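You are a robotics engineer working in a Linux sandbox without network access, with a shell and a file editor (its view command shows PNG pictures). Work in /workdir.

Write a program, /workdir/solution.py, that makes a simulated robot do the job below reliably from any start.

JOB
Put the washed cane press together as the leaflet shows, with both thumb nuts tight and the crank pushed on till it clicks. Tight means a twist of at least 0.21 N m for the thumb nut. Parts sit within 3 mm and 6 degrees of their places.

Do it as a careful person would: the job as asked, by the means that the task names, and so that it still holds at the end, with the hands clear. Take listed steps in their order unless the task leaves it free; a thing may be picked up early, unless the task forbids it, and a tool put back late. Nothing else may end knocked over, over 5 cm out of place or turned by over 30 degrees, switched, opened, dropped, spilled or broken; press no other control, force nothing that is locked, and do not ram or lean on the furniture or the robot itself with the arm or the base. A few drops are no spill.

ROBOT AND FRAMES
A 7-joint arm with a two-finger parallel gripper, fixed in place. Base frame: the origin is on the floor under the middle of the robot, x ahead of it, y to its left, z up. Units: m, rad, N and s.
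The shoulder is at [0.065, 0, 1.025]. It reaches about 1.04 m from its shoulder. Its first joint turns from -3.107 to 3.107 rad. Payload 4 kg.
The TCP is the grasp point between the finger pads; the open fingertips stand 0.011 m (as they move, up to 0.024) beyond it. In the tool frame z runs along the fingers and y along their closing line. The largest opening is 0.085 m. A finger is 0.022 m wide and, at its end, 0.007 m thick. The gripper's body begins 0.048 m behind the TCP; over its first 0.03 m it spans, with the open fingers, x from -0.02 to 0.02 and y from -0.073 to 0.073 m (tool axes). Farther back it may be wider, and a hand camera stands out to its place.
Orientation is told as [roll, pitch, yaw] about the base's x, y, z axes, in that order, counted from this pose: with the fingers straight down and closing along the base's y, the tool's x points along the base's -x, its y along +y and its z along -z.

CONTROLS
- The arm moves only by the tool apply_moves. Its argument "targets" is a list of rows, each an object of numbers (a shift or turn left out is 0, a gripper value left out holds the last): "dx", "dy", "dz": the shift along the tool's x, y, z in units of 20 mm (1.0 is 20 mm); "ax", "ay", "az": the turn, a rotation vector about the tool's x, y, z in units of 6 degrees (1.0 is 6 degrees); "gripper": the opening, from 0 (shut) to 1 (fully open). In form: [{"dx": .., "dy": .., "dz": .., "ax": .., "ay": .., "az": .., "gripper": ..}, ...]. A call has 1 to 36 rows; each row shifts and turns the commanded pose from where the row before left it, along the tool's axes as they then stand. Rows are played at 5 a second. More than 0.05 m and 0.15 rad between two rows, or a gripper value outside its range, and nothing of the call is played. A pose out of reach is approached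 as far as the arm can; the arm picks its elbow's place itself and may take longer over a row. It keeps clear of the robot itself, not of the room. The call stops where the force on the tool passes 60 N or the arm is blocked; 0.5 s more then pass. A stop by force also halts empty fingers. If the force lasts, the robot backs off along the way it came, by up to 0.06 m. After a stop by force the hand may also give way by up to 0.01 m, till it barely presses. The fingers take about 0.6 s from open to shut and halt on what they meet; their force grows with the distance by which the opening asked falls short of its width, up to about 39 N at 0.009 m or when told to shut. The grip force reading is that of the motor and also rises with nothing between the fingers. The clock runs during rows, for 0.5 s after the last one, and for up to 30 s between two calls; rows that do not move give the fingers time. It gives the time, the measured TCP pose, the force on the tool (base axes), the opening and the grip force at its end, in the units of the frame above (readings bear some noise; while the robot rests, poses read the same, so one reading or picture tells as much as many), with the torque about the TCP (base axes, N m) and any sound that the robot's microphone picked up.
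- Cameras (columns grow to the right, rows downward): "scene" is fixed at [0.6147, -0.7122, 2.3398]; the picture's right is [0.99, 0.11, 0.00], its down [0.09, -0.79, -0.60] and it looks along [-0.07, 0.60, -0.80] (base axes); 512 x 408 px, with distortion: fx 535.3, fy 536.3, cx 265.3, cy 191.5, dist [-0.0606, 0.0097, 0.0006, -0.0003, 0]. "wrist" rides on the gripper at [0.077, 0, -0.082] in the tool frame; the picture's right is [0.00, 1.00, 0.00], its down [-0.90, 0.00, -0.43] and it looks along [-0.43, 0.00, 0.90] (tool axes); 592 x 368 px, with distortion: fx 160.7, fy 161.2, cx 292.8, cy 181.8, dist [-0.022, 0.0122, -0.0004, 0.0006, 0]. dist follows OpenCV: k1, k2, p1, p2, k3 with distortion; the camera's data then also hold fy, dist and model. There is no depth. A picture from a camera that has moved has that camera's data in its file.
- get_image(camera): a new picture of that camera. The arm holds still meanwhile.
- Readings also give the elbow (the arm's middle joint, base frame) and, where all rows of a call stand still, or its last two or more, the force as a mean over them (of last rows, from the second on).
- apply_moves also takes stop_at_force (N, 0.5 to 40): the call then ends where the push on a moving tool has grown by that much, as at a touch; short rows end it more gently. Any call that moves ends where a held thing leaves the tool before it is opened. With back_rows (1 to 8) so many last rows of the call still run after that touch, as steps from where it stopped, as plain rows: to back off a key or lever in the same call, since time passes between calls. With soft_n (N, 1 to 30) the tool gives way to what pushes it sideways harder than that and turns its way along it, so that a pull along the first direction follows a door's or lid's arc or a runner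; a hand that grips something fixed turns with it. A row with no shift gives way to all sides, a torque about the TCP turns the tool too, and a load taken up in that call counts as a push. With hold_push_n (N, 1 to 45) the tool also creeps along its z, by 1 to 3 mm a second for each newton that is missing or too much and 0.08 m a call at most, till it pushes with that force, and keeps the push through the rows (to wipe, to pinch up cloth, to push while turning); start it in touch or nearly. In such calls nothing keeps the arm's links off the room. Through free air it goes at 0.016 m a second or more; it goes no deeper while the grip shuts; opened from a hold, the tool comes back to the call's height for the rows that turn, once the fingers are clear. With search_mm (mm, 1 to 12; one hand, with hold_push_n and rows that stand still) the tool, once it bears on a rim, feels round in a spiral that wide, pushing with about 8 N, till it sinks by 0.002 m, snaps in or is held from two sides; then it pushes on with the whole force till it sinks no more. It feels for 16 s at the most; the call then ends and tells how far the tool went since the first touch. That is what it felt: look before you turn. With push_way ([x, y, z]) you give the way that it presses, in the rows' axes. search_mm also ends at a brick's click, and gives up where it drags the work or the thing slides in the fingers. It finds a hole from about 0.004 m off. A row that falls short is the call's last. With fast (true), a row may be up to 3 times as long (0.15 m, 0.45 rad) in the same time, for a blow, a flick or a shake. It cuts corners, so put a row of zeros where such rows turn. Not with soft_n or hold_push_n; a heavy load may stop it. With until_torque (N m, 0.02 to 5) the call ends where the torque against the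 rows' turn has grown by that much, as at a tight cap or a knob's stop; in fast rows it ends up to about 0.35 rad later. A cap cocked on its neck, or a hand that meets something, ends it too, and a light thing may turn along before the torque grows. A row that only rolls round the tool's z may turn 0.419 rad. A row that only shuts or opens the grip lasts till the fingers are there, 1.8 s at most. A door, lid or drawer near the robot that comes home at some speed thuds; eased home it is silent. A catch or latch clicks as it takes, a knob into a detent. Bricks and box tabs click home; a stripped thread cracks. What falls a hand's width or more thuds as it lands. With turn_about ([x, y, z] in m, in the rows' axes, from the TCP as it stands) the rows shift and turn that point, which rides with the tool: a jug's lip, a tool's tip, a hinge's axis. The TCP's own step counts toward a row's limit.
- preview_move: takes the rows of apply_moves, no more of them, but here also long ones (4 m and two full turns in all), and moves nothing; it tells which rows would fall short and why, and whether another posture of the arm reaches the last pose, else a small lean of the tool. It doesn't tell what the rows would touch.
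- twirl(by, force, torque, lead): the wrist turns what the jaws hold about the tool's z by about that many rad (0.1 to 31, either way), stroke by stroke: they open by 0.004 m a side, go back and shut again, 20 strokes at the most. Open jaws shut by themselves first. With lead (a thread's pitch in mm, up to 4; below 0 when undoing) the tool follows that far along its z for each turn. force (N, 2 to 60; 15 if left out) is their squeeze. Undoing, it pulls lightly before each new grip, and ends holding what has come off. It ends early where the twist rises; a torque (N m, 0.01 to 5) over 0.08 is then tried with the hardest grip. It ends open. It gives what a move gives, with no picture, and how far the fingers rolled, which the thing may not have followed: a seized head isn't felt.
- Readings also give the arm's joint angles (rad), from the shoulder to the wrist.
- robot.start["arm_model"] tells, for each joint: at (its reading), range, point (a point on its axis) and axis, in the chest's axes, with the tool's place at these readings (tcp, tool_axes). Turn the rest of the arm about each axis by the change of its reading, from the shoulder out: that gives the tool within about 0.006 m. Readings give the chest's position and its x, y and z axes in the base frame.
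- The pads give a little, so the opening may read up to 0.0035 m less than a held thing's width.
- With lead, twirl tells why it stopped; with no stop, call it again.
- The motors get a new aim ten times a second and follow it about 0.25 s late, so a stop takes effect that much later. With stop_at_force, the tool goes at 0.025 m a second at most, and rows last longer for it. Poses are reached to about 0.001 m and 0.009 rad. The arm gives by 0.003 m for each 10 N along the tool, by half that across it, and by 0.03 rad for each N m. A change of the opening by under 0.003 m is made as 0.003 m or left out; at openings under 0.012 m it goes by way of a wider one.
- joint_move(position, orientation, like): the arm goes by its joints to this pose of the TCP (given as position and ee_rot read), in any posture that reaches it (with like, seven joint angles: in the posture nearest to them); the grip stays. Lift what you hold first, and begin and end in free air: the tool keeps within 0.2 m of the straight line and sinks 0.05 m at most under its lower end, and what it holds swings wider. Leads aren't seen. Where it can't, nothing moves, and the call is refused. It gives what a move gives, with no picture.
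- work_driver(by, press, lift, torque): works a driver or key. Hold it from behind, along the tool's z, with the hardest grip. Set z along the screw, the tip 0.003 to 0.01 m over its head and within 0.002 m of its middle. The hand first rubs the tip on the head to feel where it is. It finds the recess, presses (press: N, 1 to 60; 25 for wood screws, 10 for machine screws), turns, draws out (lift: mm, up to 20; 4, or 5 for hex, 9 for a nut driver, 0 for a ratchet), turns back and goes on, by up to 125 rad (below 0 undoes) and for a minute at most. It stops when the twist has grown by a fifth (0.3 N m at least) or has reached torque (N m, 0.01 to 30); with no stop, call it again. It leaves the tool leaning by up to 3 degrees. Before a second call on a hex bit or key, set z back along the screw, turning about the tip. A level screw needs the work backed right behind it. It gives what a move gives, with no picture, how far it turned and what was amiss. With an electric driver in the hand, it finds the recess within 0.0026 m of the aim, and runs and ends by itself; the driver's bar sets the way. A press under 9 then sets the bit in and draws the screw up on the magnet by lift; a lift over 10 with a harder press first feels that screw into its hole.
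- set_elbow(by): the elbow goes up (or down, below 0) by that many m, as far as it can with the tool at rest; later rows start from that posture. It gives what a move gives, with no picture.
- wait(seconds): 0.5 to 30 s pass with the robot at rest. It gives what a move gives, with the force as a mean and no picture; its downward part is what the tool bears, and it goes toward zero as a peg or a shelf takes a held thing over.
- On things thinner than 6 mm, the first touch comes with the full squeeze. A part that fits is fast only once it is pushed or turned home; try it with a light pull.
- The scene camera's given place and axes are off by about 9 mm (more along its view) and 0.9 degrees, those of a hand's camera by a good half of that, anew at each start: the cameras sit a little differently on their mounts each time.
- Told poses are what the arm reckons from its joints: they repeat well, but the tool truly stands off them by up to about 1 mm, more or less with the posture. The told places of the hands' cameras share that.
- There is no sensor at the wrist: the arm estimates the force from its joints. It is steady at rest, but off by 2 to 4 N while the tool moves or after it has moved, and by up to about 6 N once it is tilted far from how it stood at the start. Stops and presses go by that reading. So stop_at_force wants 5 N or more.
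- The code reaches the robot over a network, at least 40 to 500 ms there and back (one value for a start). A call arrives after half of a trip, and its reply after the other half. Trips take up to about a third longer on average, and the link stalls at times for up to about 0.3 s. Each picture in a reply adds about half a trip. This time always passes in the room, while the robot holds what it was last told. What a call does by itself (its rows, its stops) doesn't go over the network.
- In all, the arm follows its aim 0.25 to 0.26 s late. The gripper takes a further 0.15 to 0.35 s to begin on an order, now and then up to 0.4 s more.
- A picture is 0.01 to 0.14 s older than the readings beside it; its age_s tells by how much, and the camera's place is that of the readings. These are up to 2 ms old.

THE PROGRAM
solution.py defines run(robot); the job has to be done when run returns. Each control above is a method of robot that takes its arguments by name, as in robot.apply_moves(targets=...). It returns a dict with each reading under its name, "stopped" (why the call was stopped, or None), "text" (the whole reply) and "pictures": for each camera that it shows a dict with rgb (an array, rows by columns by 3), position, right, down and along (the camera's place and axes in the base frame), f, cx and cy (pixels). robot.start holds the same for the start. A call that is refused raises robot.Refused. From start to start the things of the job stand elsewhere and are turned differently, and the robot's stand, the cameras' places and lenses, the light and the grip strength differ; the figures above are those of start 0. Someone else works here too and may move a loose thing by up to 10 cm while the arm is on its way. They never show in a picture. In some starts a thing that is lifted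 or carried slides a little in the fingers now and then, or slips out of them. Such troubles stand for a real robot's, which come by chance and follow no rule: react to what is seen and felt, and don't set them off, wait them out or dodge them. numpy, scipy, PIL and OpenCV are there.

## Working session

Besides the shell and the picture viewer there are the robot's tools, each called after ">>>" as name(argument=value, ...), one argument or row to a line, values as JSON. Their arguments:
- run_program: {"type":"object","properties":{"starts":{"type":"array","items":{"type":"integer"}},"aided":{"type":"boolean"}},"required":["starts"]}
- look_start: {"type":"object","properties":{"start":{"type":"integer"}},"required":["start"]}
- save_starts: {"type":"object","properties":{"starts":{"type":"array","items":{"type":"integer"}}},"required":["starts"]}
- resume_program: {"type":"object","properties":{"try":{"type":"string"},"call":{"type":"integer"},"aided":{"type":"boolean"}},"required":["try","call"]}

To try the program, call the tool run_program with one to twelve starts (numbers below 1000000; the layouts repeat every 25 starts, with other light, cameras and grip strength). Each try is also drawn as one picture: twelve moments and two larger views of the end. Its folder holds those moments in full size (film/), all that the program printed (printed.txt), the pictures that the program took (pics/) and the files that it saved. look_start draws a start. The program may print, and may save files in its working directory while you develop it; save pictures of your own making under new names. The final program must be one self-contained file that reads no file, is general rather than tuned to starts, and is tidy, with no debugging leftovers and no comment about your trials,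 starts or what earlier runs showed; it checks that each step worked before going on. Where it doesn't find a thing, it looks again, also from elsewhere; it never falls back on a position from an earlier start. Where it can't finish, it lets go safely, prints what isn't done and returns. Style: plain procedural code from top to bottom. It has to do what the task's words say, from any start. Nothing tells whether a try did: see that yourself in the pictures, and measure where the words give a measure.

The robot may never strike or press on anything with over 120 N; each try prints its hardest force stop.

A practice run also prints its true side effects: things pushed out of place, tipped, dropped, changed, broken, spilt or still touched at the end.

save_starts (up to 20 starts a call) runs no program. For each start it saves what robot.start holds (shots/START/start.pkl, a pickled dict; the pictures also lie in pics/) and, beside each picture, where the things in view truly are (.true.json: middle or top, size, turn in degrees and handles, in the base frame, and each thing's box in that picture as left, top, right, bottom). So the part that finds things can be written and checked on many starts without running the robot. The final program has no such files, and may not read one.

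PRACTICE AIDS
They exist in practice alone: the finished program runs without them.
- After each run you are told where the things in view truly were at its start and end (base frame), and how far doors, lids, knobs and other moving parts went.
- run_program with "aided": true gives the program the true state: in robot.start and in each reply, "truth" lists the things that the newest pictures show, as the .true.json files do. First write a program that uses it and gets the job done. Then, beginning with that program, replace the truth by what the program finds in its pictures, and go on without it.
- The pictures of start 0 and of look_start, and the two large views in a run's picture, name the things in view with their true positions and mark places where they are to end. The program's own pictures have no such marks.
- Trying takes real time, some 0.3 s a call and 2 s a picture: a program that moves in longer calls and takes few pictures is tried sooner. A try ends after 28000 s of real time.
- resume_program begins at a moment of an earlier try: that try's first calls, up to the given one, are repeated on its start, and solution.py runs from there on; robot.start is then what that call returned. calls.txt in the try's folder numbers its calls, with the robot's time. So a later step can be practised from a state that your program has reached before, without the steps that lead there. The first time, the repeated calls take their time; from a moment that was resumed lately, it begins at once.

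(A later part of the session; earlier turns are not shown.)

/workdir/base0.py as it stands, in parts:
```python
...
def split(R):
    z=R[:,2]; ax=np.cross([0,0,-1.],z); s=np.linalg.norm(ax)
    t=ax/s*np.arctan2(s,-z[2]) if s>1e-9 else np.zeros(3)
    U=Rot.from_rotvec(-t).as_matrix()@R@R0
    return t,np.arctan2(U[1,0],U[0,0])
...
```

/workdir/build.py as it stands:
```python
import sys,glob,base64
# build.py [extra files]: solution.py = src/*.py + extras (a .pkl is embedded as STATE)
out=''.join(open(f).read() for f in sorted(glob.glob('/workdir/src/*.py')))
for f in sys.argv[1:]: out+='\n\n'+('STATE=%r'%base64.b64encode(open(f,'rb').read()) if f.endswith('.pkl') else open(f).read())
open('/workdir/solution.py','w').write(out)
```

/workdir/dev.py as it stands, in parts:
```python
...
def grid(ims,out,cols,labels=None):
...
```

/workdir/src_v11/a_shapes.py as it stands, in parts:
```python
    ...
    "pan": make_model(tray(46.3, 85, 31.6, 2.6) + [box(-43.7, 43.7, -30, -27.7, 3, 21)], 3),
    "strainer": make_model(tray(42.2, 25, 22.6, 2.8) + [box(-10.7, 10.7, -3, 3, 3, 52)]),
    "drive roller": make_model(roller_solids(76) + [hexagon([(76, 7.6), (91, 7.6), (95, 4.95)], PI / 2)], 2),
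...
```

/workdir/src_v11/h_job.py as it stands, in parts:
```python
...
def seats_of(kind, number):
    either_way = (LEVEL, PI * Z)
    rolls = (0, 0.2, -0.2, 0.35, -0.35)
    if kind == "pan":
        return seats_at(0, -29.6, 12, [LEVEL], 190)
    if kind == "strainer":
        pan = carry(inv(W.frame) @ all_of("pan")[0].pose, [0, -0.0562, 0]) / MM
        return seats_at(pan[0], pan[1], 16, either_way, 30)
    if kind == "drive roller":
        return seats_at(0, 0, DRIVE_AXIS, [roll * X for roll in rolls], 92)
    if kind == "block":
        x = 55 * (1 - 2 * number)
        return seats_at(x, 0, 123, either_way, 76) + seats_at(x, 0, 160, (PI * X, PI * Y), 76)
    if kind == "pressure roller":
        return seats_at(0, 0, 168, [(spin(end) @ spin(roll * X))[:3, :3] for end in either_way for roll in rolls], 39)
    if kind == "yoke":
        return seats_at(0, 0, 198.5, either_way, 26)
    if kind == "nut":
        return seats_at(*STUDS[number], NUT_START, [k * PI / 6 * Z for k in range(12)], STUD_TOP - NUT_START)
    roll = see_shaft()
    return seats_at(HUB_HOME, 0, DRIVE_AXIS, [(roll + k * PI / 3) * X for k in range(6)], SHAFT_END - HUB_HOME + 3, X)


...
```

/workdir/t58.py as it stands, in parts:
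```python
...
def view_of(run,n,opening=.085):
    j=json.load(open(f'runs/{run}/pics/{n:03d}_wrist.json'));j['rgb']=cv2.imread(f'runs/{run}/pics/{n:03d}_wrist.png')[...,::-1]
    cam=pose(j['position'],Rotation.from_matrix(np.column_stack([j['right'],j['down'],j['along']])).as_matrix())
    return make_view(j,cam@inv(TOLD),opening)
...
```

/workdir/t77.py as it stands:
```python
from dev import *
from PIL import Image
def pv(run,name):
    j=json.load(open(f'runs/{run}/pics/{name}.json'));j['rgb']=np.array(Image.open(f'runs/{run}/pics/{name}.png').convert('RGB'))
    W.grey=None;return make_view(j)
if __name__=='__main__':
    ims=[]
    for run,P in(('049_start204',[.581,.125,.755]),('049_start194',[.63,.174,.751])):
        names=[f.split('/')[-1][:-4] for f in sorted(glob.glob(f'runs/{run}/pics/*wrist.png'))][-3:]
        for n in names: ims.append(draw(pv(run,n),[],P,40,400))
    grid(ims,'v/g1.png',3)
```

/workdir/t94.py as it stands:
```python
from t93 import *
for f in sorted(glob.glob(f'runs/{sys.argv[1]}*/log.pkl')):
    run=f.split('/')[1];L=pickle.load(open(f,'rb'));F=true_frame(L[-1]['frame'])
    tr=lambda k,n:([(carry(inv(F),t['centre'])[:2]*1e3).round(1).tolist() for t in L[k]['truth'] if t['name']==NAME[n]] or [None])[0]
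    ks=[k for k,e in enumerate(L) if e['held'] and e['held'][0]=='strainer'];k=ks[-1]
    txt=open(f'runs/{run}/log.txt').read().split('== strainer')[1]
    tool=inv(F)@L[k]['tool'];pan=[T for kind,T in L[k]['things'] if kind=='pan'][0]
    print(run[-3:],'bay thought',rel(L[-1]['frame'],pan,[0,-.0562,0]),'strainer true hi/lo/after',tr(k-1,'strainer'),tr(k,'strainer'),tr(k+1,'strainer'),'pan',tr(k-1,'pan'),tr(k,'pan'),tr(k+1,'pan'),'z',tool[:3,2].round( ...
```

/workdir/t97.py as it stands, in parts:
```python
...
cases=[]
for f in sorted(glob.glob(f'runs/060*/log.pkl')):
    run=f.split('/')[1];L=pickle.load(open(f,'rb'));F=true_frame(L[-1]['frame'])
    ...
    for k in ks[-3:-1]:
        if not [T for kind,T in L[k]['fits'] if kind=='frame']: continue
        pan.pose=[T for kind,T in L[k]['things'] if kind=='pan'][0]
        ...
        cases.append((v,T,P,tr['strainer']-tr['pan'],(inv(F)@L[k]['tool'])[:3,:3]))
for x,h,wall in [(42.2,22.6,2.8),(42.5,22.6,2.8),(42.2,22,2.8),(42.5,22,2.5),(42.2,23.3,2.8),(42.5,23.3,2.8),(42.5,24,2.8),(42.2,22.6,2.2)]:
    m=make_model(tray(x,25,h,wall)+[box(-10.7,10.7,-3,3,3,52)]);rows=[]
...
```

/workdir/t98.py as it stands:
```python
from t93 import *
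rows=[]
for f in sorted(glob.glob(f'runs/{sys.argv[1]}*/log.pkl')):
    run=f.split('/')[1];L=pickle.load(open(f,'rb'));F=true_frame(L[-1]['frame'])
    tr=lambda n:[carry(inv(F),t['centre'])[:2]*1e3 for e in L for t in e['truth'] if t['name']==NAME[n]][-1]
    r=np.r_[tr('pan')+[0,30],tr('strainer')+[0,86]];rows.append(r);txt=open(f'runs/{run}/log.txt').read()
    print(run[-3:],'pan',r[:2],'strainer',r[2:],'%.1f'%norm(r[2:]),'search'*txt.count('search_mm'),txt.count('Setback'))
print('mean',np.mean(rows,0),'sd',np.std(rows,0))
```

>>> run_program(
  starts=[244,245,220,226,214,248,263,212],
  aided=true,
)

```text
start 244: the program ran to its end; ended at 315 s after 144 calls; force stops 0; side effects: none; picture: runs/061_start244/film.png
truly, at the start (base frame, m): juice pan middle [0.37, 0.344, 0.756], turned 161.0 degrees; pulp strainer middle [0.547, 0.495, 0.766], turned 80.0 degrees; drive roller middle [0.705, 0.114, 0.773], turned 138.0 degrees; bearing block middle [0.559, 0.08, 0.758], turned -96.0 degrees; bearing block middle [0.451, 0.093, 0.758], turned 52.0 degrees; pressure roller middle [0.707, 0.209, 0.773], turned 89.0 degrees; top yoke middle [0.369, 0.692, 0.767], turned 106.0 degrees; thumb nut middle [0.266, 0.414, 0.749], turned -70.0 degrees; thumb nut middle [0.134, 0.461, 0.749], turned 106.0 degrees; press crank middle [0.752, -0.097, 0.753], turned 67.0 degrees
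truly, at the end (base frame, m): juice pan middle [0.544, 0.262, 0.768], turned -45.0 degrees; pulp strainer middle [0.505, 0.222, 0.782], turned -45.0 degrees; drive roller middle [0.705, 0.114, 0.773], turned 138.0 degrees; bearing block middle [0.559, 0.08, 0.758], turned -96.0 degrees; bearing block middle [0.451, 0.093, 0.758], turned 52.0 degrees; pressure roller middle [0.707, 0.209, 0.773], turned 89.0 degrees; top yoke middle [0.369, 0.692, 0.767], turned 106.0 degrees; thumb nut middle [0.266, 0.414, 0.749], turned -70.0 degrees; thumb nut middle [0.134, 0.461, 0.749], turned 106.0 degrees; roller cradle middle [0.699, 0.163, 0.749], turned -10.0 degrees
Setback: the pan left the fingers
The press is put together.

start 245: the program ran to its end; ended at 239 s after 121 calls; force stops 0; side effects: none; picture: runs/061_start245/film.png
truly, at the start (base frame, m): juice pan middle [0.388, 0.091, 0.756], turned -22.0 degrees; pulp strainer middle [0.682, 0.049, 0.766], turned -165.0 degrees; drive roller middle [0.578, -0.258, 0.773], turned 44.0 degrees; bearing block middle [0.442, -0.151, 0.758], turned 68.0 degrees; bearing block middle [0.369, -0.065, 0.758], turned 130.0 degrees; pressure roller middle [0.673, -0.267, 0.773], turned -5.0 degrees; top yoke middle [0.688, 0.368, 0.767], turned -47.0 degrees; thumb nut middle [0.383, 0.412, 0.749], turned 167.0 degrees; thumb nut middle [0.416, 0.266, 0.749], turned 167.0 degrees; press crank middle [0.412, -0.402, 0.753], turned 10.0 degrees
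truly, at the end (base frame, m): juice pan middle [0.519, -0.051, 0.768], turned -89.0 degrees; pulp strainer middle [0.463, -0.053, 0.782], turned 90.0 degrees; drive roller middle [0.578, -0.258, 0.773], turned 44.0 degrees; bearing block middle [0.442, -0.151, 0.758], turned 68.0 degrees; bearing block middle [0.369, -0.065, 0.758], turned 130.0 degrees; pressure roller middle [0.673, -0.267, 0.773], turned -5.0 degrees; top yoke middle [0.688, 0.368, 0.767], turned -47.0 degrees; thumb nut middle [0.383, 0.412, 0.749], turned 167.0 degrees; thumb nut middle [0.416, 0.266, 0.749], turned 167.0 degrees; press crank middle [0.412, -0.402, 0.753], turned 10.0 degrees; roller cradle middle [0.627, -0.256, 0.749], turned -104.0 degrees
The press is put together.

start 220: the program ran to its end; ended at 244 s after 116 calls; force stops 0; side effects: none; picture: runs/061_start220/film.png
truly, at the start (base frame, m): juice pan middle [0.388, 0.091, 0.756], turned -22.0 degrees; pulp strainer middle [0.682, 0.049, 0.766], turned -165.0 degrees; drive roller middle [0.578, -0.258, 0.773], turned 44.0 degrees; bearing block middle [0.442, -0.151, 0.758], turned 68.0 degrees; bearing block middle [0.369, -0.065, 0.758], turned 130.0 degrees; pressure roller middle [0.673, -0.267, 0.773], turned -5.0 degrees; top yoke middle [0.688, 0.368, 0.767], turned -47.0 degrees; thumb nut middle [0.383, 0.412, 0.749], turned 167.0 degrees; thumb nut middle [0.416, 0.266, 0.749], turned 167.0 degrees; press crank middle [0.412, -0.402, 0.753], turned 10.0 degrees
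truly, at the end (base frame, m): juice pan middle [0.52, -0.051, 0.768], turned -90.0 degrees; pulp strainer middle [0.464, -0.051, 0.782], turned 90.0 degrees; drive roller middle [0.578, -0.258, 0.773], turned 44.0 degrees; bearing block middle [0.442, -0.151, 0.758], turned 68.0 degrees; bearing block middle [0.369, -0.065, 0.758], turned 130.0 degrees; pressure roller middle [0.673, -0.267, 0.773], turned -5.0 degrees; top yoke middle [0.688, 0.368, 0.767], turned -47.0 degrees; thumb nut middle [0.383, 0.412, 0.749], turned 167.0 degrees; thumb nut middle [0.416, 0.266, 0.749], turned 167.0 degrees; press crank middle [0.412, -0.402, 0.753], turned 10.0 degrees; roller cradle middle [0.627, -0.256, 0.749], turned -104.0 degrees
The press is put together.

start 226: the program ran to its end; ended at 284 s after 138 calls; force stops 0; side effects: none; picture: runs/061_start226/film.png
truly, at the start (base frame, m): juice pan middle [0.281, 0.4, 0.756], turned 114.0 degrees; pulp strainer middle [0.408, 0.521, 0.766], turned -178.0 degrees; drive roller middle [0.599, 0.192, 0.773], turned 88.0 degrees; bearing block middle [0.569, 0.039, 0.758], turned -158.0 degrees; bearing block middle [0.48, 0.146, 0.758], turned -130.0 degrees; pressure roller middle [0.673, 0.25, 0.773], turned 39.0 degrees; top yoke middle [0.274, 0.692, 0.771], turned -72.0 degrees; thumb nut middle [0.159, 0.587, 0.749], turned -44.0 degrees; thumb nut middle [0.236, 0.558, 0.749], turned -118.0 degrees; press crank middle [0.727, 0.036, 0.753], turned 74.0 degrees
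truly, at the end (base frame, m): juice pan middle [0.51, 0.368, 0.768], turned -45.0 degrees; pulp strainer middle [0.47, 0.329, 0.782], turned 135.0 degrees; drive roller middle [0.599, 0.192, 0.773], turned 88.0 degrees; bearing block middle [0.569, 0.039, 0.758], turned -158.0 degrees; bearing block middle [0.48, 0.146, 0.758], turned -130.0 degrees; pressure roller middle [0.673, 0.25, 0.773], turned 39.0 degrees; top yoke middle [0.274, 0.692, 0.771], turned -72.0 degrees; thumb nut middle [0.159, 0.587, 0.749], turned -44.0 degrees; thumb nut middle [0.236, 0.558, 0.749], turned -118.0 degrees; press crank middle [0.727, 0.036, 0.753], turned 74.0 degrees; roller cradle middle [0.633, 0.227, 0.749], turned -60.0 degrees; leaflet middle [0.854, 0.389, 0.873], turned -58.0 degrees
The press is put together.

start 214: the program ran to its end; ended at 278 s after 116 calls; force stops 0; side effects: none; picture: runs/061_start214/film.png
truly, at the start (base frame, m): juice pan middle [0.223, 0.397, 0.756], turned 12.0 degrees; pulp strainer middle [0.473, 0.599, 0.766], turned -42.0 degrees; drive roller middle [0.516, 0.209, 0.773], turned 98.0 degrees; bearing block middle [0.405, 0.5, 0.758], turned 4.0 degrees; bearing block middle [0.325, 0.249, 0.758], turned -150.0 degrees; pressure roller middle [0.579, 0.28, 0.773], turned 49.0 degrees; top yoke middle [0.267, 0.677, 0.77], turned -29.0 degrees; thumb nut middle [0.191, 0.576, 0.749], turned 79.0 degrees; thumb nut middle [0.376, 0.551, 0.749], turned -52.0 degrees; press crank middle [0.591, 0.009, 0.753], turned 58.0 degrees
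truly, at the end (base frame, m): juice pan middle [0.439, 0.369, 0.768], turned -44.0 degrees; pulp strainer middle [0.4, 0.329, 0.782], turned -45.0 degrees; drive roller middle [0.516, 0.209, 0.773], turned 98.0 degrees; bearing block middle [0.405, 0.5, 0.758], turned 4.0 degrees; bearing block middle [0.325, 0.249, 0.758], turned -150.0 degrees; pressure roller middle [0.579, 0.28, 0.773], turned 49.0 degrees; top yoke middle [0.267, 0.677, 0.77], turned -29.0 degrees; thumb nut middle [0.191, 0.576, 0.749], turned 79.0 degrees; thumb nut middle [0.376, 0.551, 0.749], turned -52.0 degrees; press crank middle [0.591, 0.009, 0.753], turned 58.0 degrees; roller cradle middle [0.543, 0.25, 0.749], turned -50.0 degrees; yoke rest middle [0.322, 0.654, 0.752], turned -48.0 degrees
The press is put together.

start 248: the program ran to its end; ended at 349 s after 152 calls; force stops 0; side effects: none; picture: runs/061_start248/film.png
truly, at the start (base frame, m): juice pan middle [0.327, 0.36, 0.756], turned 107.0 degrees; pulp strainer middle [0.515, 0.326, 0.766], turned 165.0 degrees; drive roller middle [0.479, -0.041, 0.773], turned 47.0 degrees; bearing block middle [0.394, 0.015, 0.758], turned -28.0 degrees; bearing block middle [0.662, 0.239, 0.758], turned 1.0 degrees; pressure roller middle [0.574, -0.045, 0.773], turned -2.0 degrees; top yoke middle [0.355, 0.609, 0.767], turned -25.0 degrees; thumb nut middle [0.269, 0.144, 0.749], turned -136.0 degrees; thumb nut middle [0.494, 0.405, 0.749], turned -160.0 degrees; press crank middle [0.312, -0.081, 0.753], turned -14.0 degrees; roller cradle middle [0.528, -0.036, 0.749], turned -101.0 degrees
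truly, at the end (base frame, m): juice pan middle [0.471, 0.201, 0.768], turned -90.0 degrees; pulp strainer middle [0.415, 0.202, 0.782], turned -90.0 degrees; drive roller middle [0.479, -0.041, 0.773], turned 47.0 degrees; bearing block middle [0.394, 0.015, 0.758], turned -28.0 degrees; bearing block middle [0.662, 0.239, 0.758], turned 1.0 degrees; pressure roller middle [0.574, -0.045, 0.773], turned -2.0 degrees; top yoke middle [0.355, 0.609, 0.767], turned -25.0 degrees; thumb nut middle [0.269, 0.144, 0.749], turned -136.0 degrees; thumb nut middle [0.494, 0.405, 0.749], turned -160.0 degrees; press crank middle [0.312, -0.081, 0.753], turned -14.0 degrees; roller cradle middle [0.528, -0.036, 0.749], turned -101.0 degrees
Setback: the strainer left the fingers
The press is put together.

start 263: the program ran to its end; ended at 277 s after 137 calls; force stops 0; side effects: none; picture: runs/061_start263/film.png
truly, at the start (base frame, m): juice pan middle [0.261, 0.343, 0.756], turned 118.0 degrees; pulp strainer middle [0.325, 0.514, 0.766], turned -71.0 degrees; drive roller middle [0.653, 0.174, 0.773], turned 97.0 degrees; bearing block middle [0.21, 0.483, 0.758], turned 176.0 degrees; bearing block middle [0.344, 0.208, 0.758], turned 31.0 degrees; pressure roller middle [0.717, 0.244, 0.773], turned 48.0 degrees; top yoke middle [0.246, 0.669, 0.77], turned 90.0 degrees; thumb nut middle [0.538, 0.58, 0.749], turned 117.0 degrees; thumb nut middle [0.127, 0.441, 0.749], turned -13.0 degrees; press crank middle [0.754, 0.032, 0.753], turned 37.0 degrees
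truly, at the end (base frame, m): juice pan middle [0.474, 0.334, 0.768], turned -45.0 degrees; pulp strainer middle [0.434, 0.293, 0.782], turned 135.0 degrees; drive roller middle [0.653, 0.174, 0.773], turned 97.0 degrees; bearing block middle [0.21, 0.483, 0.758], turned 176.0 degrees; bearing block middle [0.344, 0.208, 0.758], turned 31.0 degrees; pressure roller middle [0.717, 0.244, 0.773], turned 48.0 degrees; top yoke middle [0.246, 0.669, 0.77], turned 90.0 degrees; thumb nut middle [0.538, 0.58, 0.749], turned 117.0 degrees; thumb nut middle [0.127, 0.441, 0.749], turned -13.0 degrees; press crank middle [0.754, 0.032, 0.753], turned 37.0 degrees; roller cradle middle [0.681, 0.214, 0.749], turned -51.0 degrees
The press is put together.

start 212: the program ran to its end; ended at 217 s after 114 calls; force stops 0; side effects: none; picture: runs/061_start212/film.png
truly, at the start (base frame, m): juice pan middle [0.277, 0.473, 0.756], turned 135.0 degrees; pulp strainer middle [0.402, 0.556, 0.766], turned 148.0 degrees; drive roller middle [0.595, 0.242, 0.773], turned 106.0 degrees; bearing block middle [0.193, 0.544, 0.758], turned -88.0 degrees; bearing block middle [0.331, 0.197, 0.758], turned -159.0 degrees; pressure roller middle [0.647, 0.322, 0.773], turned 58.0 degrees; top yoke middle [0.33, 0.71, 0.77], turned -115.0 degrees; thumb nut middle [0.135, 0.411, 0.749], turned -144.0 degrees; thumb nut middle [0.223, 0.342, 0.749], turned 0.0 degrees; press crank middle [0.529, 0.119, 0.753], turned 61.0 degrees
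truly, at the end (base frame, m): juice pan middle [0.438, 0.367, 0.768], turned -45.0 degrees; pulp strainer middle [0.4, 0.328, 0.782], turned 135.0 degrees; drive roller middle [0.595, 0.242, 0.773], turned 106.0 degrees; bearing block middle [0.193, 0.544, 0.758], turned -88.0 degrees; bearing block middle [0.331, 0.197, 0.758], turned -159.0 degrees; pressure roller middle [0.647, 0.322, 0.773], turned 58.0 degrees; top yoke middle [0.33, 0.71, 0.77], turned -115.0 degrees; thumb nut middle [0.135, 0.411, 0.749], turned -144.0 degrees; thumb nut middle [0.223, 0.342, 0.749], turned 0.0 degrees; press crank middle [0.529, 0.119, 0.753], turned 61.0 degrees; roller cradle middle [0.616, 0.286, 0.749], turned -41.0 degrees; leaflet middle [0.752, 0.459, 0.873], turned -50.0 degrees
The press is put together.
```

```bash
cd /workdir && python t98.py 061; python build.py
```

```text
212 pan [ 0.2 -0.8] strainer [0.9 0.8] 1.2  0
214 pan [-0.5  1.3] strainer [0.2 1.5] 1.5  0
220 pan [ 1. -0.] strainer [ 1. -0.] 1.0  0
226 pan [0.4 0.8] strainer [-0.3  1. ] 1.0  0
244 pan [-0.6 -0.1] strainer [0.1 0.1] 0.1  1
245 pan [ 1. -1.] strainer [ 3. -1.] 3.2 search 0
248 pan [-1.  1.] strainer [-2.  1.] 2.2  1
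263 pan [-1.   1.3] strainer [-0.3  0.1] 0.3  0
mean [-0.1  0.3  0.3  0.4] sd [0.8 0.9 1.3 0.7]
```

```bash
cd /workdir && sed -n '/== strainer/,$p' runs/061_start245/log.txt | grep -v bring | cut -c1-260 | tail -13; python t94.py 061 | grep -E "^245|^248"; grep -l search_mm runs/0[45]*/log.txt | wc -l; for f in runs/04[0-9]*/log.txt runs/050*/log.txt; do sed -n '/== strainer/,/== drive/p' $f | grep -c search_mm; done | sort | uniq -c
```

```text
== strainer 82 t 186.7
  plan strainer ([0.0, 0.0, 44.0], 'w 6/22', [0.0, 1.0, 0.0], 'lean 0/0', True, '[-0.2, -87.0, 16.0][-0.0, 0.0, -0.0]')
  close_in[20..21] True err[-1.4, -1.3, 0.2] tilt 0
  held[22] #100 0.78 moved [-0.2, -0.1, 0.3] [-0.0, -1.1, -0.1] open 6.0 err[-0.9, -1.1, 0.2] tilt 0
  held[23] #104 0.81 moved [0.1, 0.3, -0.1] [-0.0, 0.1, 0.1] open 6.0 err[-2.2, -1.5, -0.1] tilt 1
  held[24] #109 0.81 moved [-0.0, 0.0, 0.1] [-0.0, 0.1, -0.0] open 6.0 err[-1.3, -1.4, -0.5] tilt 1
  #114 apply_moves {'stop_at_force': 6} stopped in row 8: the force on the tool changed by as much as was aske [-0.8, -0.2, -0.4] {}
  held[25] #116 0.76 moved [-0.1, -0.1, 0.0] [0.1, -0.1, -0.2] open 6.0 err[-1.8, -1.3, 0.2] tilt 1
  put [0.2, 0.1, 0.6][-0.0, 0.2, 0.1]
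  seated[26] True 0.76 [0.6, 0.4, -0.1][0.1, 0.2, 0.1] err[-2.4, -1.1, -0.5] tilt 0
!! The press is put together.
== end 121 t 238.8
245 bay thought [ -0.2 -87.    0.6] strainer true hi/lo/after [1.0, -86.0] [2.0, -87.0] [3.0, -87.0] pan [0.0, -31.0] [1.0, -31.0] [1.0, -31.0] z [ 0. -0. -1.] y [ 0. -1.  0.] 
248 bay thought [ -1.3 -85.   -0.1] strainer true hi/lo/after [-2.0, -86.0] [-2.0, -85.0] [-2.0, -85.0] pan [-1.0, -29.0] [-1.0, -29.0] [-1.0, -29.0] z [-0. -0. -1.] y [ 0.  1. -0.] 
44
     49 0
      1 1
```

```bash
cd /workdir && sed -n '/== pan/,/== strainer/p' runs/061_start245/log.txt | grep -v bring | cut -c1-150 | tail -10; python - <<'E'
s=open('t97.py').read()
s=s.replace("f'runs/060*/log.pkl'","f'runs/06[01]*/log.pkl'").replace("if kind=='frame']: continue","if kind in('frame','seat')]: continue")
a=s.index("for x,h,wall in [");b=s.index("]:",a)
s=s[:a]+"for x,h,wall in [(42.2,22.6,2.8),(41.9,22.6,2.8),(41.6,22.6,2.8),(42.2,22.6,3.2),(42,23,3),(41.8,23,3)"+s[b:]
open('t97.py','w').write(s)
E
python t97.py
```

```text
  held[15] #59 0.53 moved [-0.1, 0.0, 0.0] [0.0, -0.0, -0.0] open 2.9 err[-2.0, -0.8, -1.1] tilt 1
  held[16] #64 0.59 moved [-0.1, 0.4, 0.3] [-0.1, -0.1, -0.0] open 2.9 err[-2.4, -0.7, -1.1] tilt 0
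  held[17] #69 0.60 moved [-0.4, 0.0, -0.1] [-0.0, 0.0, -0.3] open 3.1 err[-2.4, -0.9, -0.9] tilt 1
  #74 apply_moves {'stop_at_force': 6} stopped in row 7: the force on the tool changed by as much as was aske [0.5, 0.8, -3.7] {}
  #75 apply_moves {'hold_push_n': 8, 'search_mm': 4}  [1.4, -3.9, 3.6] {'the tool went since the first touch': [-0.0017, 0.0007, 0.0]}
  #76 apply_moves {'stop_at_force': 6} stopped in row 3: the force on the tool changed by as much as was aske [0.1, -0.9, -1.9] {}
  held[18] #78 0.63 moved [0.5, 0.0, -0.3] [0.1, -0.7, 0.3] open 2.9 err[-2.4, -0.9, -1.2] tilt 0
  put [-2.5, -1.2, -0.7][0.4, 0.1, 0.5]
  seated[19] True 0.70 [-1.4, -1.5, 0.1][-0.1, -0.2, 0.5] err[-1.3, -1.1, -0.4] tilt 0
== strainer 82 t 186.7
42.2 22.6 2.8 mean [-0.7  0.1 -1.  77.9] sd [0.6 0.5 0.7 7.2]
41.9 22.6 2.8 mean [-0.4  0.1 -1.1 77.5] sd [0.6 0.5 0.9 7.7]
41.6 22.6 2.8 mean [-0.2  0.1 -1.1 77. ] sd [0.6 0.4 1.  8.2]
42.2 22.6 3.2 mean [-0.4  0.1 -1.1 73.1] sd [0.6 0.5 0.7 5.4]
42 23 3 mean [-0.3  0.1 -1.  75.4] sd [0.6 0.5 0.8 6.6]
41.8 23 3 mean [-0.2  0.1 -1.  74.9] sd [0.6 0.5 0.9 7.1]
```

```bash
cd /workdir && sed -i 's/tray(42.2, 25, 22.6, 2.8)/tray(41.8, 25, 22.6, 2.8)/' src/a_shapes.py && sed -i 's/seats_at(0, -29.6, 12, \[LEVEL\], 190)/seats_at(0, -30, 12, [LEVEL], 190)/' src/h_job.py && python build.py && python t45.py && diff final_v11.py solution.py; cp solution.py final_v12.py && rm -rf src_v12 && cp -r src src_v12
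```

```text
unused globals ['run']
attrs never read []
long lines []
1885 lines
169c169
<     "strainer": make_model(tray(42.2, 25, 22.6, 2.8) + [box(-10.7, 10.7, -3, 3, 3, 52)]),
---
>     "strainer": make_model(tray(41.8, 25, 22.6, 2.8) + [box(-10.7, 10.7, -3, 3, 3, 52)]),
1435,1438c1435,1440
< def see_frame(view):
<     """The frame's pose as this picture has it, which cancels the arm's small errors at this posture."""
<     blockers = solid_things(W.things[0]) + ([(MODELS[W.held.kind], view.tool @ W.in_hand)] if W.held else [])
<     return refine([view], MODELS["frame"], W.frame, [0.001, 0.001, 0.0005, 0, 0, 0.002], blockers, (2, 1.5, 1.5))
---
> def see_seat(view, seat):
>     """The seat's pose by what the held part goes into, as this picture has it; that cancels the arm's small errors."""
>     base = all_of("pan" if W.held.kind == "strainer" else "frame")[0]
>     blockers = solid_things(base) + [(MODELS[W.held.kind], view.tool @ W.in_hand)]
>     seen = refine([view], MODELS[base.kind], base.pose, [0.001, 0.001, 0.0005, 0, 0, 0.002], blockers, (2, 1.5, 1.5))
>     return seen @ inv(base.pose) @ seat.pose
1506c1508
<         if see_held(view) < 0.2 and goal.seat:
---
>         if see_held(view, distance >= goal.entry) < 0.2 and goal.seat:
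1510c1512
<         target = see_frame(view) @ inv(W.frame) @ goal.pose if goal.seat else goal.pose
---
>         target = see_seat(view, goal) if goal.seat else goal.pose
1542a1545,1546
>         if height > 0.1 and play(line(W.tool, pose((0.008 - height) * goal.out) @ W.tool, 0.004), stop_at_force=9):
>             target = aim(goal, 0.008)       # on so long a way in, the part strays a little
1604c1608
<         return seats_at(0, -29.6, 12, [LEVEL], 190)
---
>         return seats_at(0, -30, 12, [LEVEL], 190)
```

>>> run_program(
  starts=[264,265,266,267,268,269,270,271,272,273,274,275],
)

```text
start 264: the program ran to its end; ended at 1138 s after 527 calls; force stops 0; side effects: none; picture: runs/062_start264/film.png
truly, at the start (base frame, m): juice pan middle [0.223, 0.397, 0.756], turned 12.0 degrees; pulp strainer middle [0.473, 0.599, 0.766], turned -42.0 degrees; drive roller middle [0.516, 0.209, 0.773], turned 98.0 degrees; bearing block middle [0.405, 0.5, 0.758], turned 4.0 degrees; bearing block middle [0.325, 0.249, 0.758], turned -150.0 degrees; pressure roller middle [0.579, 0.28, 0.773], turned 49.0 degrees; top yoke middle [0.267, 0.677, 0.77], turned -29.0 degrees; thumb nut middle [0.191, 0.576, 0.749], turned 79.0 degrees; thumb nut middle [0.376, 0.551, 0.749], turned -52.0 degrees; press crank middle [0.591, 0.009, 0.753], turned 58.0 degrees
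truly, at the end (base frame, m): juice pan middle [0.44, 0.367, 0.768], turned -45.0 degrees; pulp strainer middle [0.4, 0.327, 0.782], turned -45.0 degrees; drive roller middle [0.468, 0.38, 0.855], turned -135.0 degrees; bearing block middle [0.498, 0.35, 0.881], turned 135.0 degrees; pressure roller middle [0.46, 0.389, 0.908], turned -135.0 degrees; top yoke middle [0.459, 0.388, 0.945], turned 135.0 degrees; thumb nut middle [0.401, 0.408, 0.955], turned 16.0 degrees; thumb nut middle [0.518, 0.37, 0.955], turned -79.0 degrees; press crank middle [0.549, 0.301, 0.814], turned 46.0 degrees; roller cradle middle [0.54, 0.249, 0.749], turned -50.0 degrees; leaflet middle [0.802, 0.388, 0.873], turned -31.0 degrees
The press is put together.

start 265: the program ran to its end; ended at 1305 s after 569 calls; force stops 0; side effects: none; picture: runs/062_start265/film.png
truly, at the start (base frame, m): juice pan middle [0.284, 0.348, 0.756], turned 130.0 degrees; pulp strainer middle [0.51, 0.525, 0.766], turned -106.0 degrees; drive roller middle [0.662, 0.186, 0.773], turned 109.0 degrees; bearing block middle [0.492, 0.1, 0.758], turned 57.0 degrees; bearing block middle [0.532, 0.221, 0.758], turned 105.0 degrees; pressure roller middle [0.709, 0.268, 0.773], turned 60.0 degrees; top yoke middle [0.181, 0.653, 0.77], turned 14.0 degrees; thumb nut middle [0.198, 0.387, 0.749], turned -48.0 degrees; thumb nut middle [0.178, 0.477, 0.749], turned -102.0 degrees; press crank middle [0.68, -0.013, 0.753], turned 28.0 degrees
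truly, at the end (base frame, m): juice pan middle [0.474, 0.331, 0.768], turned -45.0 degrees; pulp strainer middle [0.435, 0.291, 0.782], turned 135.0 degrees; drive roller middle [0.504, 0.345, 0.855], turned -135.0 degrees; bearing block middle [0.534, 0.315, 0.881], turned 135.0 degrees; pressure roller middle [0.494, 0.354, 0.908], turned -135.0 degrees; top yoke middle [0.495, 0.354, 0.945], turned -45.0 degrees; thumb nut middle [0.436, 0.373, 0.955], turned -72.0 degrees; thumb nut middle [0.554, 0.334, 0.955], turned -154.0 degrees; press crank middle [0.583, 0.264, 0.814], turned -135.0 degrees; roller cradle middle [0.679, 0.23, 0.749], turned -39.0 degrees; leaflet middle [0.899, 0.323, 0.873], turned -48.0 degrees
The press is put together.

start 266: the program ran to its end; ended at 1174 s after 533 calls; force stops 0; side effects: none; picture: runs/062_start266/film.png
truly, at the start (base frame, m): juice pan middle [0.297, 0.326, 0.756], turned -123.0 degrees; pulp strainer middle [0.551, 0.459, 0.766], turned 134.0 degrees; drive roller middle [0.542, 0.099, 0.773], turned 105.0 degrees; bearing block middle [0.153, 0.425, 0.758], turned 80.0 degrees; bearing block middle [0.378, 0.152, 0.758], turned -143.0 degrees; pressure roller middle [0.595, 0.178, 0.773], turned 57.0 degrees; top yoke middle [0.123, 0.595, 0.767], turned -154.0 degrees; thumb nut middle [0.361, 0.485, 0.749], turned -23.0 degrees; thumb nut middle [0.489, 0.645, 0.749], turned 102.0 degrees; press crank middle [0.696, -0.007, 0.753], turned 35.0 degrees; yoke rest middle [0.294, 0.569, 0.752], turned -45.0 degrees
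truly, at the end (base frame, m): juice pan middle [0.509, 0.297, 0.768], turned -45.0 degrees; pulp strainer middle [0.47, 0.257, 0.782], turned 135.0 degrees; drive roller middle [0.539, 0.309, 0.855], turned -135.0 degrees; bearing block middle [0.491, 0.357, 0.881], turned 135.0 degrees; bearing block middle [0.569, 0.28, 0.881], turned -45.0 degrees; pressure roller middle [0.53, 0.319, 0.908], turned -135.0 degrees; top yoke middle [0.531, 0.318, 0.945], turned 135.0 degrees; thumb nut middle [0.472, 0.337, 0.955], turned -50.0 degrees; thumb nut middle [0.589, 0.299, 0.955], turned 45.0 degrees; press crank middle [0.618, 0.229, 0.814], turned -135.0 degrees; roller cradle middle [0.563, 0.143, 0.749], turned -42.0 degrees; leaflet middle [0.902, 0.198, 0.873], turned -62.0 degrees
The press is put together.

start 267: the program ran to its end; ended at 1283 s after 568 calls; force stops 0; side effects: none; picture: runs/062_start267/film.png
truly, at the start (base frame, m): juice pan middle [0.385, 0.16, 0.756], turned -83.0 degrees; pulp strainer middle [0.369, 0.036, 0.766], turned -141.0 degrees; drive roller middle [0.482, -0.298, 0.773], turned 40.0 degrees; bearing block middle [0.365, -0.316, 0.758], turned -60.0 degrees; bearing block middle [0.344, -0.099, 0.758], turned 107.0 degrees; pressure roller middle [0.575, -0.314, 0.773], turned -9.0 degrees; top yoke middle [0.623, 0.133, 0.766], turned -102.0 degrees; thumb nut middle [0.544, 0.003, 0.749], turned -171.0 degrees; thumb nut middle [0.5, 0.317, 0.749], turned -100.0 degrees; press crank middle [0.505, -0.504, 0.753], turned 23.0 degrees; yoke rest middle [0.572, 0.161, 0.752], turned -117.0 degrees
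truly, at the end (base frame, m): juice pan middle [0.52, -0.101, 0.768], turned -90.0 degrees; pulp strainer middle [0.464, -0.102, 0.782], turned 90.0 degrees; drive roller middle [0.55, -0.113, 0.855], turned 180.0 degrees; bearing block middle [0.55, -0.154, 0.881], turned -90.0 degrees; pressure roller middle [0.55, -0.099, 0.908], turned 0.0 degrees; top yoke middle [0.55, -0.101, 0.945], turned 90.0 degrees; thumb nut middle [0.522, -0.045, 0.955], turned 62.0 degrees; thumb nut middle [0.578, -0.155, 0.955], turned -169.0 degrees; press crank middle [0.551, -0.225, 0.814], turned 0.0 degrees; roller cradle middle [0.528, -0.298, 0.749], turned -108.0 degrees; leaflet middle [0.774, -0.314, 0.873], turned -93.0 degrees
Setback: the yoke left the fingers
The press is put together.

start 268: the program ran to its end; ended at 1393 s after 647 calls; force stops 0; side effects: none; picture: runs/062_start268/film.png
truly, at the start (base frame, m): juice pan middle [0.413, -0.06, 0.756], turned -91.0 degrees; pulp strainer middle [0.605, 0.013, 0.766], turned -37.0 degrees; drive roller middle [0.495, -0.38, 0.773], turned 55.0 degrees; bearing block middle [0.301, -0.276, 0.758], turned 149.0 degrees; bearing block middle [0.323, -0.153, 0.758], turned 33.0 degrees; pressure roller middle [0.589, -0.372, 0.773], turned 6.0 degrees; top yoke middle [0.381, 0.168, 0.767], turned -96.0 degrees; thumb nut middle [0.592, 0.247, 0.749], turned 139.0 degrees; thumb nut middle [0.647, -0.136, 0.749], turned 160.0 degrees; press crank middle [0.476, -0.563, 0.753], turned -36.0 degrees
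truly, at the end (base frame, m): juice pan middle [0.52, -0.2, 0.768], turned -90.0 degrees; pulp strainer middle [0.465, -0.199, 0.782], turned -90.0 degrees; drive roller middle [0.55, -0.213, 0.855], turned -180.0 degrees; bearing block middle [0.55, -0.254, 0.881], turned -90.0 degrees; pressure roller middle [0.549, -0.2, 0.908], turned 0.0 degrees; top yoke middle [0.55, -0.201, 0.945], turned 90.0 degrees; thumb nut middle [0.578, -0.255, 0.955], turned 71.0 degrees; thumb nut middle [0.522, -0.145, 0.955], turned 110.0 degrees; press crank middle [0.55, -0.325, 0.814], turned 180.0 degrees; roller cradle middle [0.541, -0.368, 0.749], turned -93.0 degrees; leaflet middle [0.778, -0.468, 0.873], turned -84.0 degrees
Setback: the block left the fingers
Setback: the yoke left the fingers
Setback: the crank left the fingers
The press is put together.

start 269: the program ran to its end; ended at 1354 s after 656 calls; force stops 0; side effects: none; picture: runs/062_start269/film.png
truly, at the start (base frame, m): juice pan middle [0.37, 0.344, 0.756], turned 161.0 degrees; pulp strainer middle [0.547, 0.495, 0.766], turned 80.0 degrees; drive roller middle [0.705, 0.114, 0.773], turned 138.0 degrees; bearing block middle [0.559, 0.08, 0.758], turned -96.0 degrees; bearing block middle [0.451, 0.093, 0.758], turned 51.0 degrees; pressure roller middle [0.707, 0.209, 0.773], turned 89.0 degrees; top yoke middle [0.369, 0.692, 0.767], turned 106.0 degrees; thumb nut middle [0.266, 0.414, 0.749], turned -70.0 degrees; thumb nut middle [0.134, 0.461, 0.749], turned 106.0 degrees; press crank middle [0.752, -0.097, 0.753], turned 67.0 degrees
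truly, at the end (base frame, m): juice pan middle [0.546, 0.261, 0.768], turned -44.0 degrees; pulp strainer middle [0.507, 0.221, 0.782], turned -45.0 degrees; drive roller middle [0.574, 0.274, 0.855], turned -135.0 degrees; bearing block middle [0.604, 0.244, 0.881], turned -45.0 degrees; pressure roller middle [0.566, 0.283, 0.908], turned -135.0 degrees; top yoke middle [0.567, 0.282, 0.945], turned -45.0 degrees; thumb nut middle [0.507, 0.302, 0.955], turned -101.0 degrees; thumb nut middle [0.624, 0.264, 0.955], turned 23.0 degrees; press crank middle [0.655, 0.195, 0.814], turned 45.0 degrees; roller cradle middle [0.699, 0.162, 0.749], turned -10.0 degrees; leaflet middle [0.934, 0.344, 0.873], turned -45.0 degrees
Setback: the block left the fingers
The press is put together.

start 270: the program ran to its end; ended at 1256 s after 559 calls; force stops 0; side effects: none; picture: runs/062_start270/film.png
truly, at the start (base frame, m): juice pan middle [0.388, 0.091, 0.756], turned -22.0 degrees; pulp strainer middle [0.682, 0.049, 0.766], turned -165.0 degrees; drive roller middle [0.578, -0.258, 0.773], turned 44.0 degrees; bearing block middle [0.442, -0.151, 0.758], turned 68.0 degrees; bearing block middle [0.369, -0.065, 0.758], turned 130.0 degrees; pressure roller middle [0.673, -0.267, 0.773], turned -5.0 degrees; top yoke middle [0.688, 0.368, 0.767], turned -47.0 degrees; thumb nut middle [0.383, 0.412, 0.749], turned 167.0 degrees; thumb nut middle [0.416, 0.266, 0.749], turned 167.0 degrees; press crank middle [0.412, -0.402, 0.753], turned 10.0 degrees
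truly, at the end (base frame, m): juice pan middle [0.52, -0.051, 0.768], turned -90.0 degrees; pulp strainer middle [0.464, -0.05, 0.782], turned 90.0 degrees; drive roller middle [0.55, -0.063, 0.855], turned 180.0 degrees; bearing block middle [0.55, -0.105, 0.881], turned 90.0 degrees; pressure roller middle [0.55, -0.05, 0.908], turned 0.0 degrees; top yoke middle [0.55, -0.05, 0.945], turned -90.0 degrees; thumb nut middle [0.578, -0.105, 0.955], turned 105.0 degrees; thumb nut middle [0.522, 0.005, 0.955], turned 127.0 degrees; press crank middle [0.551, -0.175, 0.814], turned 0.0 degrees; roller cradle middle [0.626, -0.256, 0.749], turned -104.0 degrees; leaflet middle [0.846, -0.341, 0.873], turned -88.0 degrees
The press is put together.

start 271: the program ran to its end; ended at 1430 s after 604 calls; force stops 0; side effects: none; picture: runs/062_start271/film.png
truly, at the start (base frame, m): juice pan middle [0.446, -0.029, 0.756], turned -112.0 degrees; pulp strainer middle [0.721, -0.052, 0.766], turned -73.0 degrees; drive roller middle [0.56, -0.467, 0.773], turned 33.0 degrees; bearing block middle [0.395, -0.256, 0.758], turned 178.0 degrees; bearing block middle [0.358, -0.338, 0.758], turned 1.0 degrees; pressure roller middle [0.651, -0.494, 0.773], turned -16.0 degrees; top yoke middle [0.513, 0.218, 0.767], turned -178.0 degrees; thumb nut middle [0.581, 0.01, 0.749], turned -45.0 degrees; thumb nut middle [0.403, 0.189, 0.749], turned -70.0 degrees; press crank middle [0.499, -0.63, 0.753], turned -11.0 degrees
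truly, at the end (base frame, m): juice pan middle [0.52, -0.251, 0.768], turned -90.0 degrees; pulp strainer middle [0.463, -0.251, 0.782], turned -90.0 degrees; drive roller middle [0.55, -0.263, 0.855], turned 180.0 degrees; bearing block middle [0.55, -0.194, 0.881], turned -90.0 degrees; bearing block middle [0.55, -0.305, 0.881], turned 90.0 degrees; pressure roller middle [0.551, -0.249, 0.908], turned 180.0 degrees; top yoke middle [0.55, -0.251, 0.945], turned 90.0 degrees; thumb nut middle [0.522, -0.195, 0.955], turned -86.0 degrees; thumb nut middle [0.578, -0.305, 0.955], turned -141.0 degrees; press crank middle [0.551, -0.375, 0.814], turned 0.0 degrees; roller cradle middle [0.607, -0.473, 0.749], turned -115.0 degrees; leaflet middle [0.838, -0.553, 0.873], turned -94.0 degrees
Setback: the strainer left the fingers
The press is put together.

start 272: the program ran to its end; ended at 1239 s after 587 calls; force stops 0; side effects: none; picture: runs/062_start272/film.png
truly, at the start (base frame, m): juice pan middle [0.342, 0.297, 0.756], turned -42.0 degrees; pulp strainer middle [0.485, 0.114, 0.766], turned 39.0 degrees; drive roller middle [0.749, 0.055, 0.773], turned 116.0 degrees; bearing block middle [0.351, 0.427, 0.758], turned 91.0 degrees; bearing block middle [0.577, -0.039, 0.758], turned -50.0 degrees; pressure roller middle [0.788, 0.142, 0.773], turned 67.0 degrees; top yoke middle [0.505, 0.531, 0.77], turned 119.0 degrees; thumb nut middle [0.359, 0.1, 0.749], turned 71.0 degrees; thumb nut middle [0.242, 0.383, 0.749], turned 95.0 degrees; press crank middle [0.853, -0.084, 0.753], turned 67.0 degrees
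truly, at the end (base frame, m): juice pan middle [0.58, 0.225, 0.768], turned -45.0 degrees; pulp strainer middle [0.541, 0.186, 0.782], turned -45.0 degrees; drive roller middle [0.611, 0.237, 0.855], turned -135.0 degrees; bearing block middle [0.64, 0.209, 0.881], turned -45.0 degrees; pressure roller middle [0.601, 0.248, 0.908], turned 45.0 degrees; top yoke middle [0.601, 0.247, 0.945], turned -45.0 degrees; thumb nut middle [0.542, 0.266, 0.955], turned 39.0 degrees; thumb nut middle [0.66, 0.228, 0.955], turned 39.0 degrees; press crank middle [0.69, 0.158, 0.814], turned -136.0 degrees; roller cradle middle [0.762, 0.102, 0.749], turned -32.0 degrees; leaflet middle [1.001, 0.21, 0.873], turned -43.0 degrees
The press is put together.

start 273: the program ran to its end; ended at 1593 s after 744 calls; force stops 0; side effects: none; picture: runs/062_start273/film.png
truly, at the start (base frame, m): juice pan middle [0.327, 0.36, 0.756], turned 107.0 degrees; pulp strainer middle [0.515, 0.326, 0.766], turned 165.0 degrees; drive roller middle [0.479, -0.041, 0.773], turned 47.0 degrees; bearing block middle [0.394, 0.015, 0.758], turned -28.0 degrees; bearing block middle [0.662, 0.239, 0.758], turned 1.0 degrees; pressure roller middle [0.574, -0.045, 0.773], turned -2.0 degrees; top yoke middle [0.355, 0.609, 0.767], turned -25.0 degrees; thumb nut middle [0.269, 0.144, 0.749], turned -136.0 degrees; thumb nut middle [0.494, 0.405, 0.749], turned -160.0 degrees; press crank middle [0.312, -0.081, 0.753], turned -14.0 degrees
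truly, at the end (base frame, m): juice pan middle [0.469, 0.199, 0.768], turned -90.0 degrees; pulp strainer middle [0.414, 0.198, 0.782], turned -90.0 degrees; drive roller middle [0.499, 0.187, 0.855], turned -180.0 degrees; bearing block middle [0.5, 0.255, 0.881], turned 90.0 degrees; bearing block middle [0.5, 0.145, 0.881], turned -90.0 degrees; pressure roller middle [0.5, 0.201, 0.908], turned 0.0 degrees; top yoke middle [0.499, 0.201, 0.945], turned 90.0 degrees; thumb nut middle [0.472, 0.255, 0.955], turned 175.0 degrees; thumb nut middle [0.528, 0.145, 0.955], turned 161.0 degrees; press crank middle [0.499, 0.075, 0.814], turned 178.0 degrees; roller cradle middle [0.526, -0.036, 0.749], turned -101.0 degrees; leaflet middle [0.742, -0.055, 0.873], turned -91.0 degrees
Setback: the crank doesn't sit in its place
Setback: the crank doesn't sit in its place
Setback: the crank doesn't go onto the shaft
The press is put together.

start 274: the program ran to its end; ended at 1344 s after 621 calls; force stops 0; side effects: none; picture: runs/062_start274/film.png
truly, at the start (base frame, m): juice pan middle [0.478, 0.387, 0.756], turned -45.0 degrees; pulp strainer middle [0.23, 0.335, 0.766], turned -127.0 degrees; drive roller middle [0.705, 0.15, 0.773], turned 94.0 degrees; bearing block middle [0.322, 0.213, 0.758], turned 40.0 degrees; bearing block middle [0.464, 0.057, 0.758], turned -51.0 degrees; pressure roller middle [0.773, 0.217, 0.773], turned 45.0 degrees; top yoke middle [0.382, 0.651, 0.766], turned 15.0 degrees; thumb nut middle [0.33, 0.273, 0.749], turned -61.0 degrees; thumb nut middle [0.117, 0.405, 0.749], turned 117.0 degrees; press crank middle [0.653, -0.063, 0.753], turned 46.0 degrees
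truly, at the end (base frame, m): juice pan middle [0.544, 0.262, 0.768], turned -45.0 degrees; pulp strainer middle [0.506, 0.222, 0.782], turned 135.0 degrees; drive roller middle [0.575, 0.274, 0.855], turned -135.0 degrees; bearing block middle [0.605, 0.244, 0.881], turned -45.0 degrees; pressure roller middle [0.566, 0.282, 0.908], turned 45.0 degrees; top yoke middle [0.566, 0.283, 0.945], turned -45.0 degrees; thumb nut middle [0.507, 0.302, 0.955], turned -89.0 degrees; thumb nut middle [0.624, 0.264, 0.955], turned 22.0 degrees; press crank middle [0.654, 0.194, 0.814], turned -142.0 degrees; roller cradle middle [0.733, 0.188, 0.749], turned -54.0 degrees; leaflet middle [0.993, 0.262, 0.873], turned -47.0 degrees
Setback: the pan left the fingers
Setback: the strainer left the fingers
The press is put together.

start 275: the program ran to its end; ended at 1233 s after 527 calls; force stops 0; side effects: none; picture: runs/062_start275/film.png
truly, at the start (base frame, m): juice pan middle [0.111, 0.568, 0.756], turned 135.0 degrees; pulp strainer middle [0.457, 0.532, 0.766], turned 12.0 degrees; drive roller middle [0.697, 0.284, 0.773], turned 107.0 degrees; bearing block middle [0.556, 0.507, 0.758], turned -104.0 degrees; bearing block middle [0.391, 0.239, 0.758], turned 133.0 degrees; pressure roller middle [0.748, 0.364, 0.773], turned 58.0 degrees; top yoke middle [0.485, 0.722, 0.767], turned 95.0 degrees; thumb nut middle [0.377, 0.475, 0.749], turned 8.0 degrees; thumb nut middle [0.287, 0.471, 0.749], turned 112.0 degrees; press crank middle [0.638, 0.154, 0.753], turned 22.0 degrees; roller cradle middle [0.718, 0.328, 0.749], turned -41.0 degrees
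truly, at the end (base frame, m): juice pan middle [0.509, 0.368, 0.768], turned -45.0 degrees; pulp strainer middle [0.469, 0.328, 0.782], turned -45.0 degrees; drive roller middle [0.539, 0.38, 0.855], turned -135.0 degrees; bearing block middle [0.569, 0.35, 0.881], turned -45.0 degrees; bearing block middle [0.491, 0.428, 0.881], turned 135.0 degrees; pressure roller middle [0.531, 0.389, 0.908], turned -135.0 degrees; top yoke middle [0.53, 0.389, 0.945], turned -45.0 degrees; thumb nut middle [0.589, 0.37, 0.955], turned -12.0 degrees; thumb nut middle [0.472, 0.408, 0.955], turned 86.0 degrees; press crank middle [0.619, 0.301, 0.814], turned 45.0 degrees; roller cradle middle [0.716, 0.327, 0.749], turned -41.0 degrees; leaflet middle [0.92, 0.423, 0.873], turned -47.0 degrees
The press is put together.
```

```bash
cd /workdir && ls runs/062_start273/pics | grep wrist.png | sed 's/_wrist.png//' | tail -48 | tr '\n' ' ' && cat > t99.py <<'E'
from t77 import *
run='062_start273'
names=[f.split('/')[-1][:-4] for f in sorted(glob.glob(f'runs/{run}/pics/*wrist.png'))][-40:]
ims=[cv2.resize(pv(run,n).rgb[20:300,150:440],(160,154),interpolation=cv2.INTER_AREA) for n in names]
grid(ims,'v/g1.png',8,[n[:3] for n in names])
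E
python t99.py
```

```text
545 548 554 557 563 567 572 584 589 595 598 604 607 610 616 622 626 633 636 642 652 657 663 666 671 675 678 684 690 695 702 705 710 716 721 727 731 740 744 750 758 761 767 772 780 784 789 796 
```

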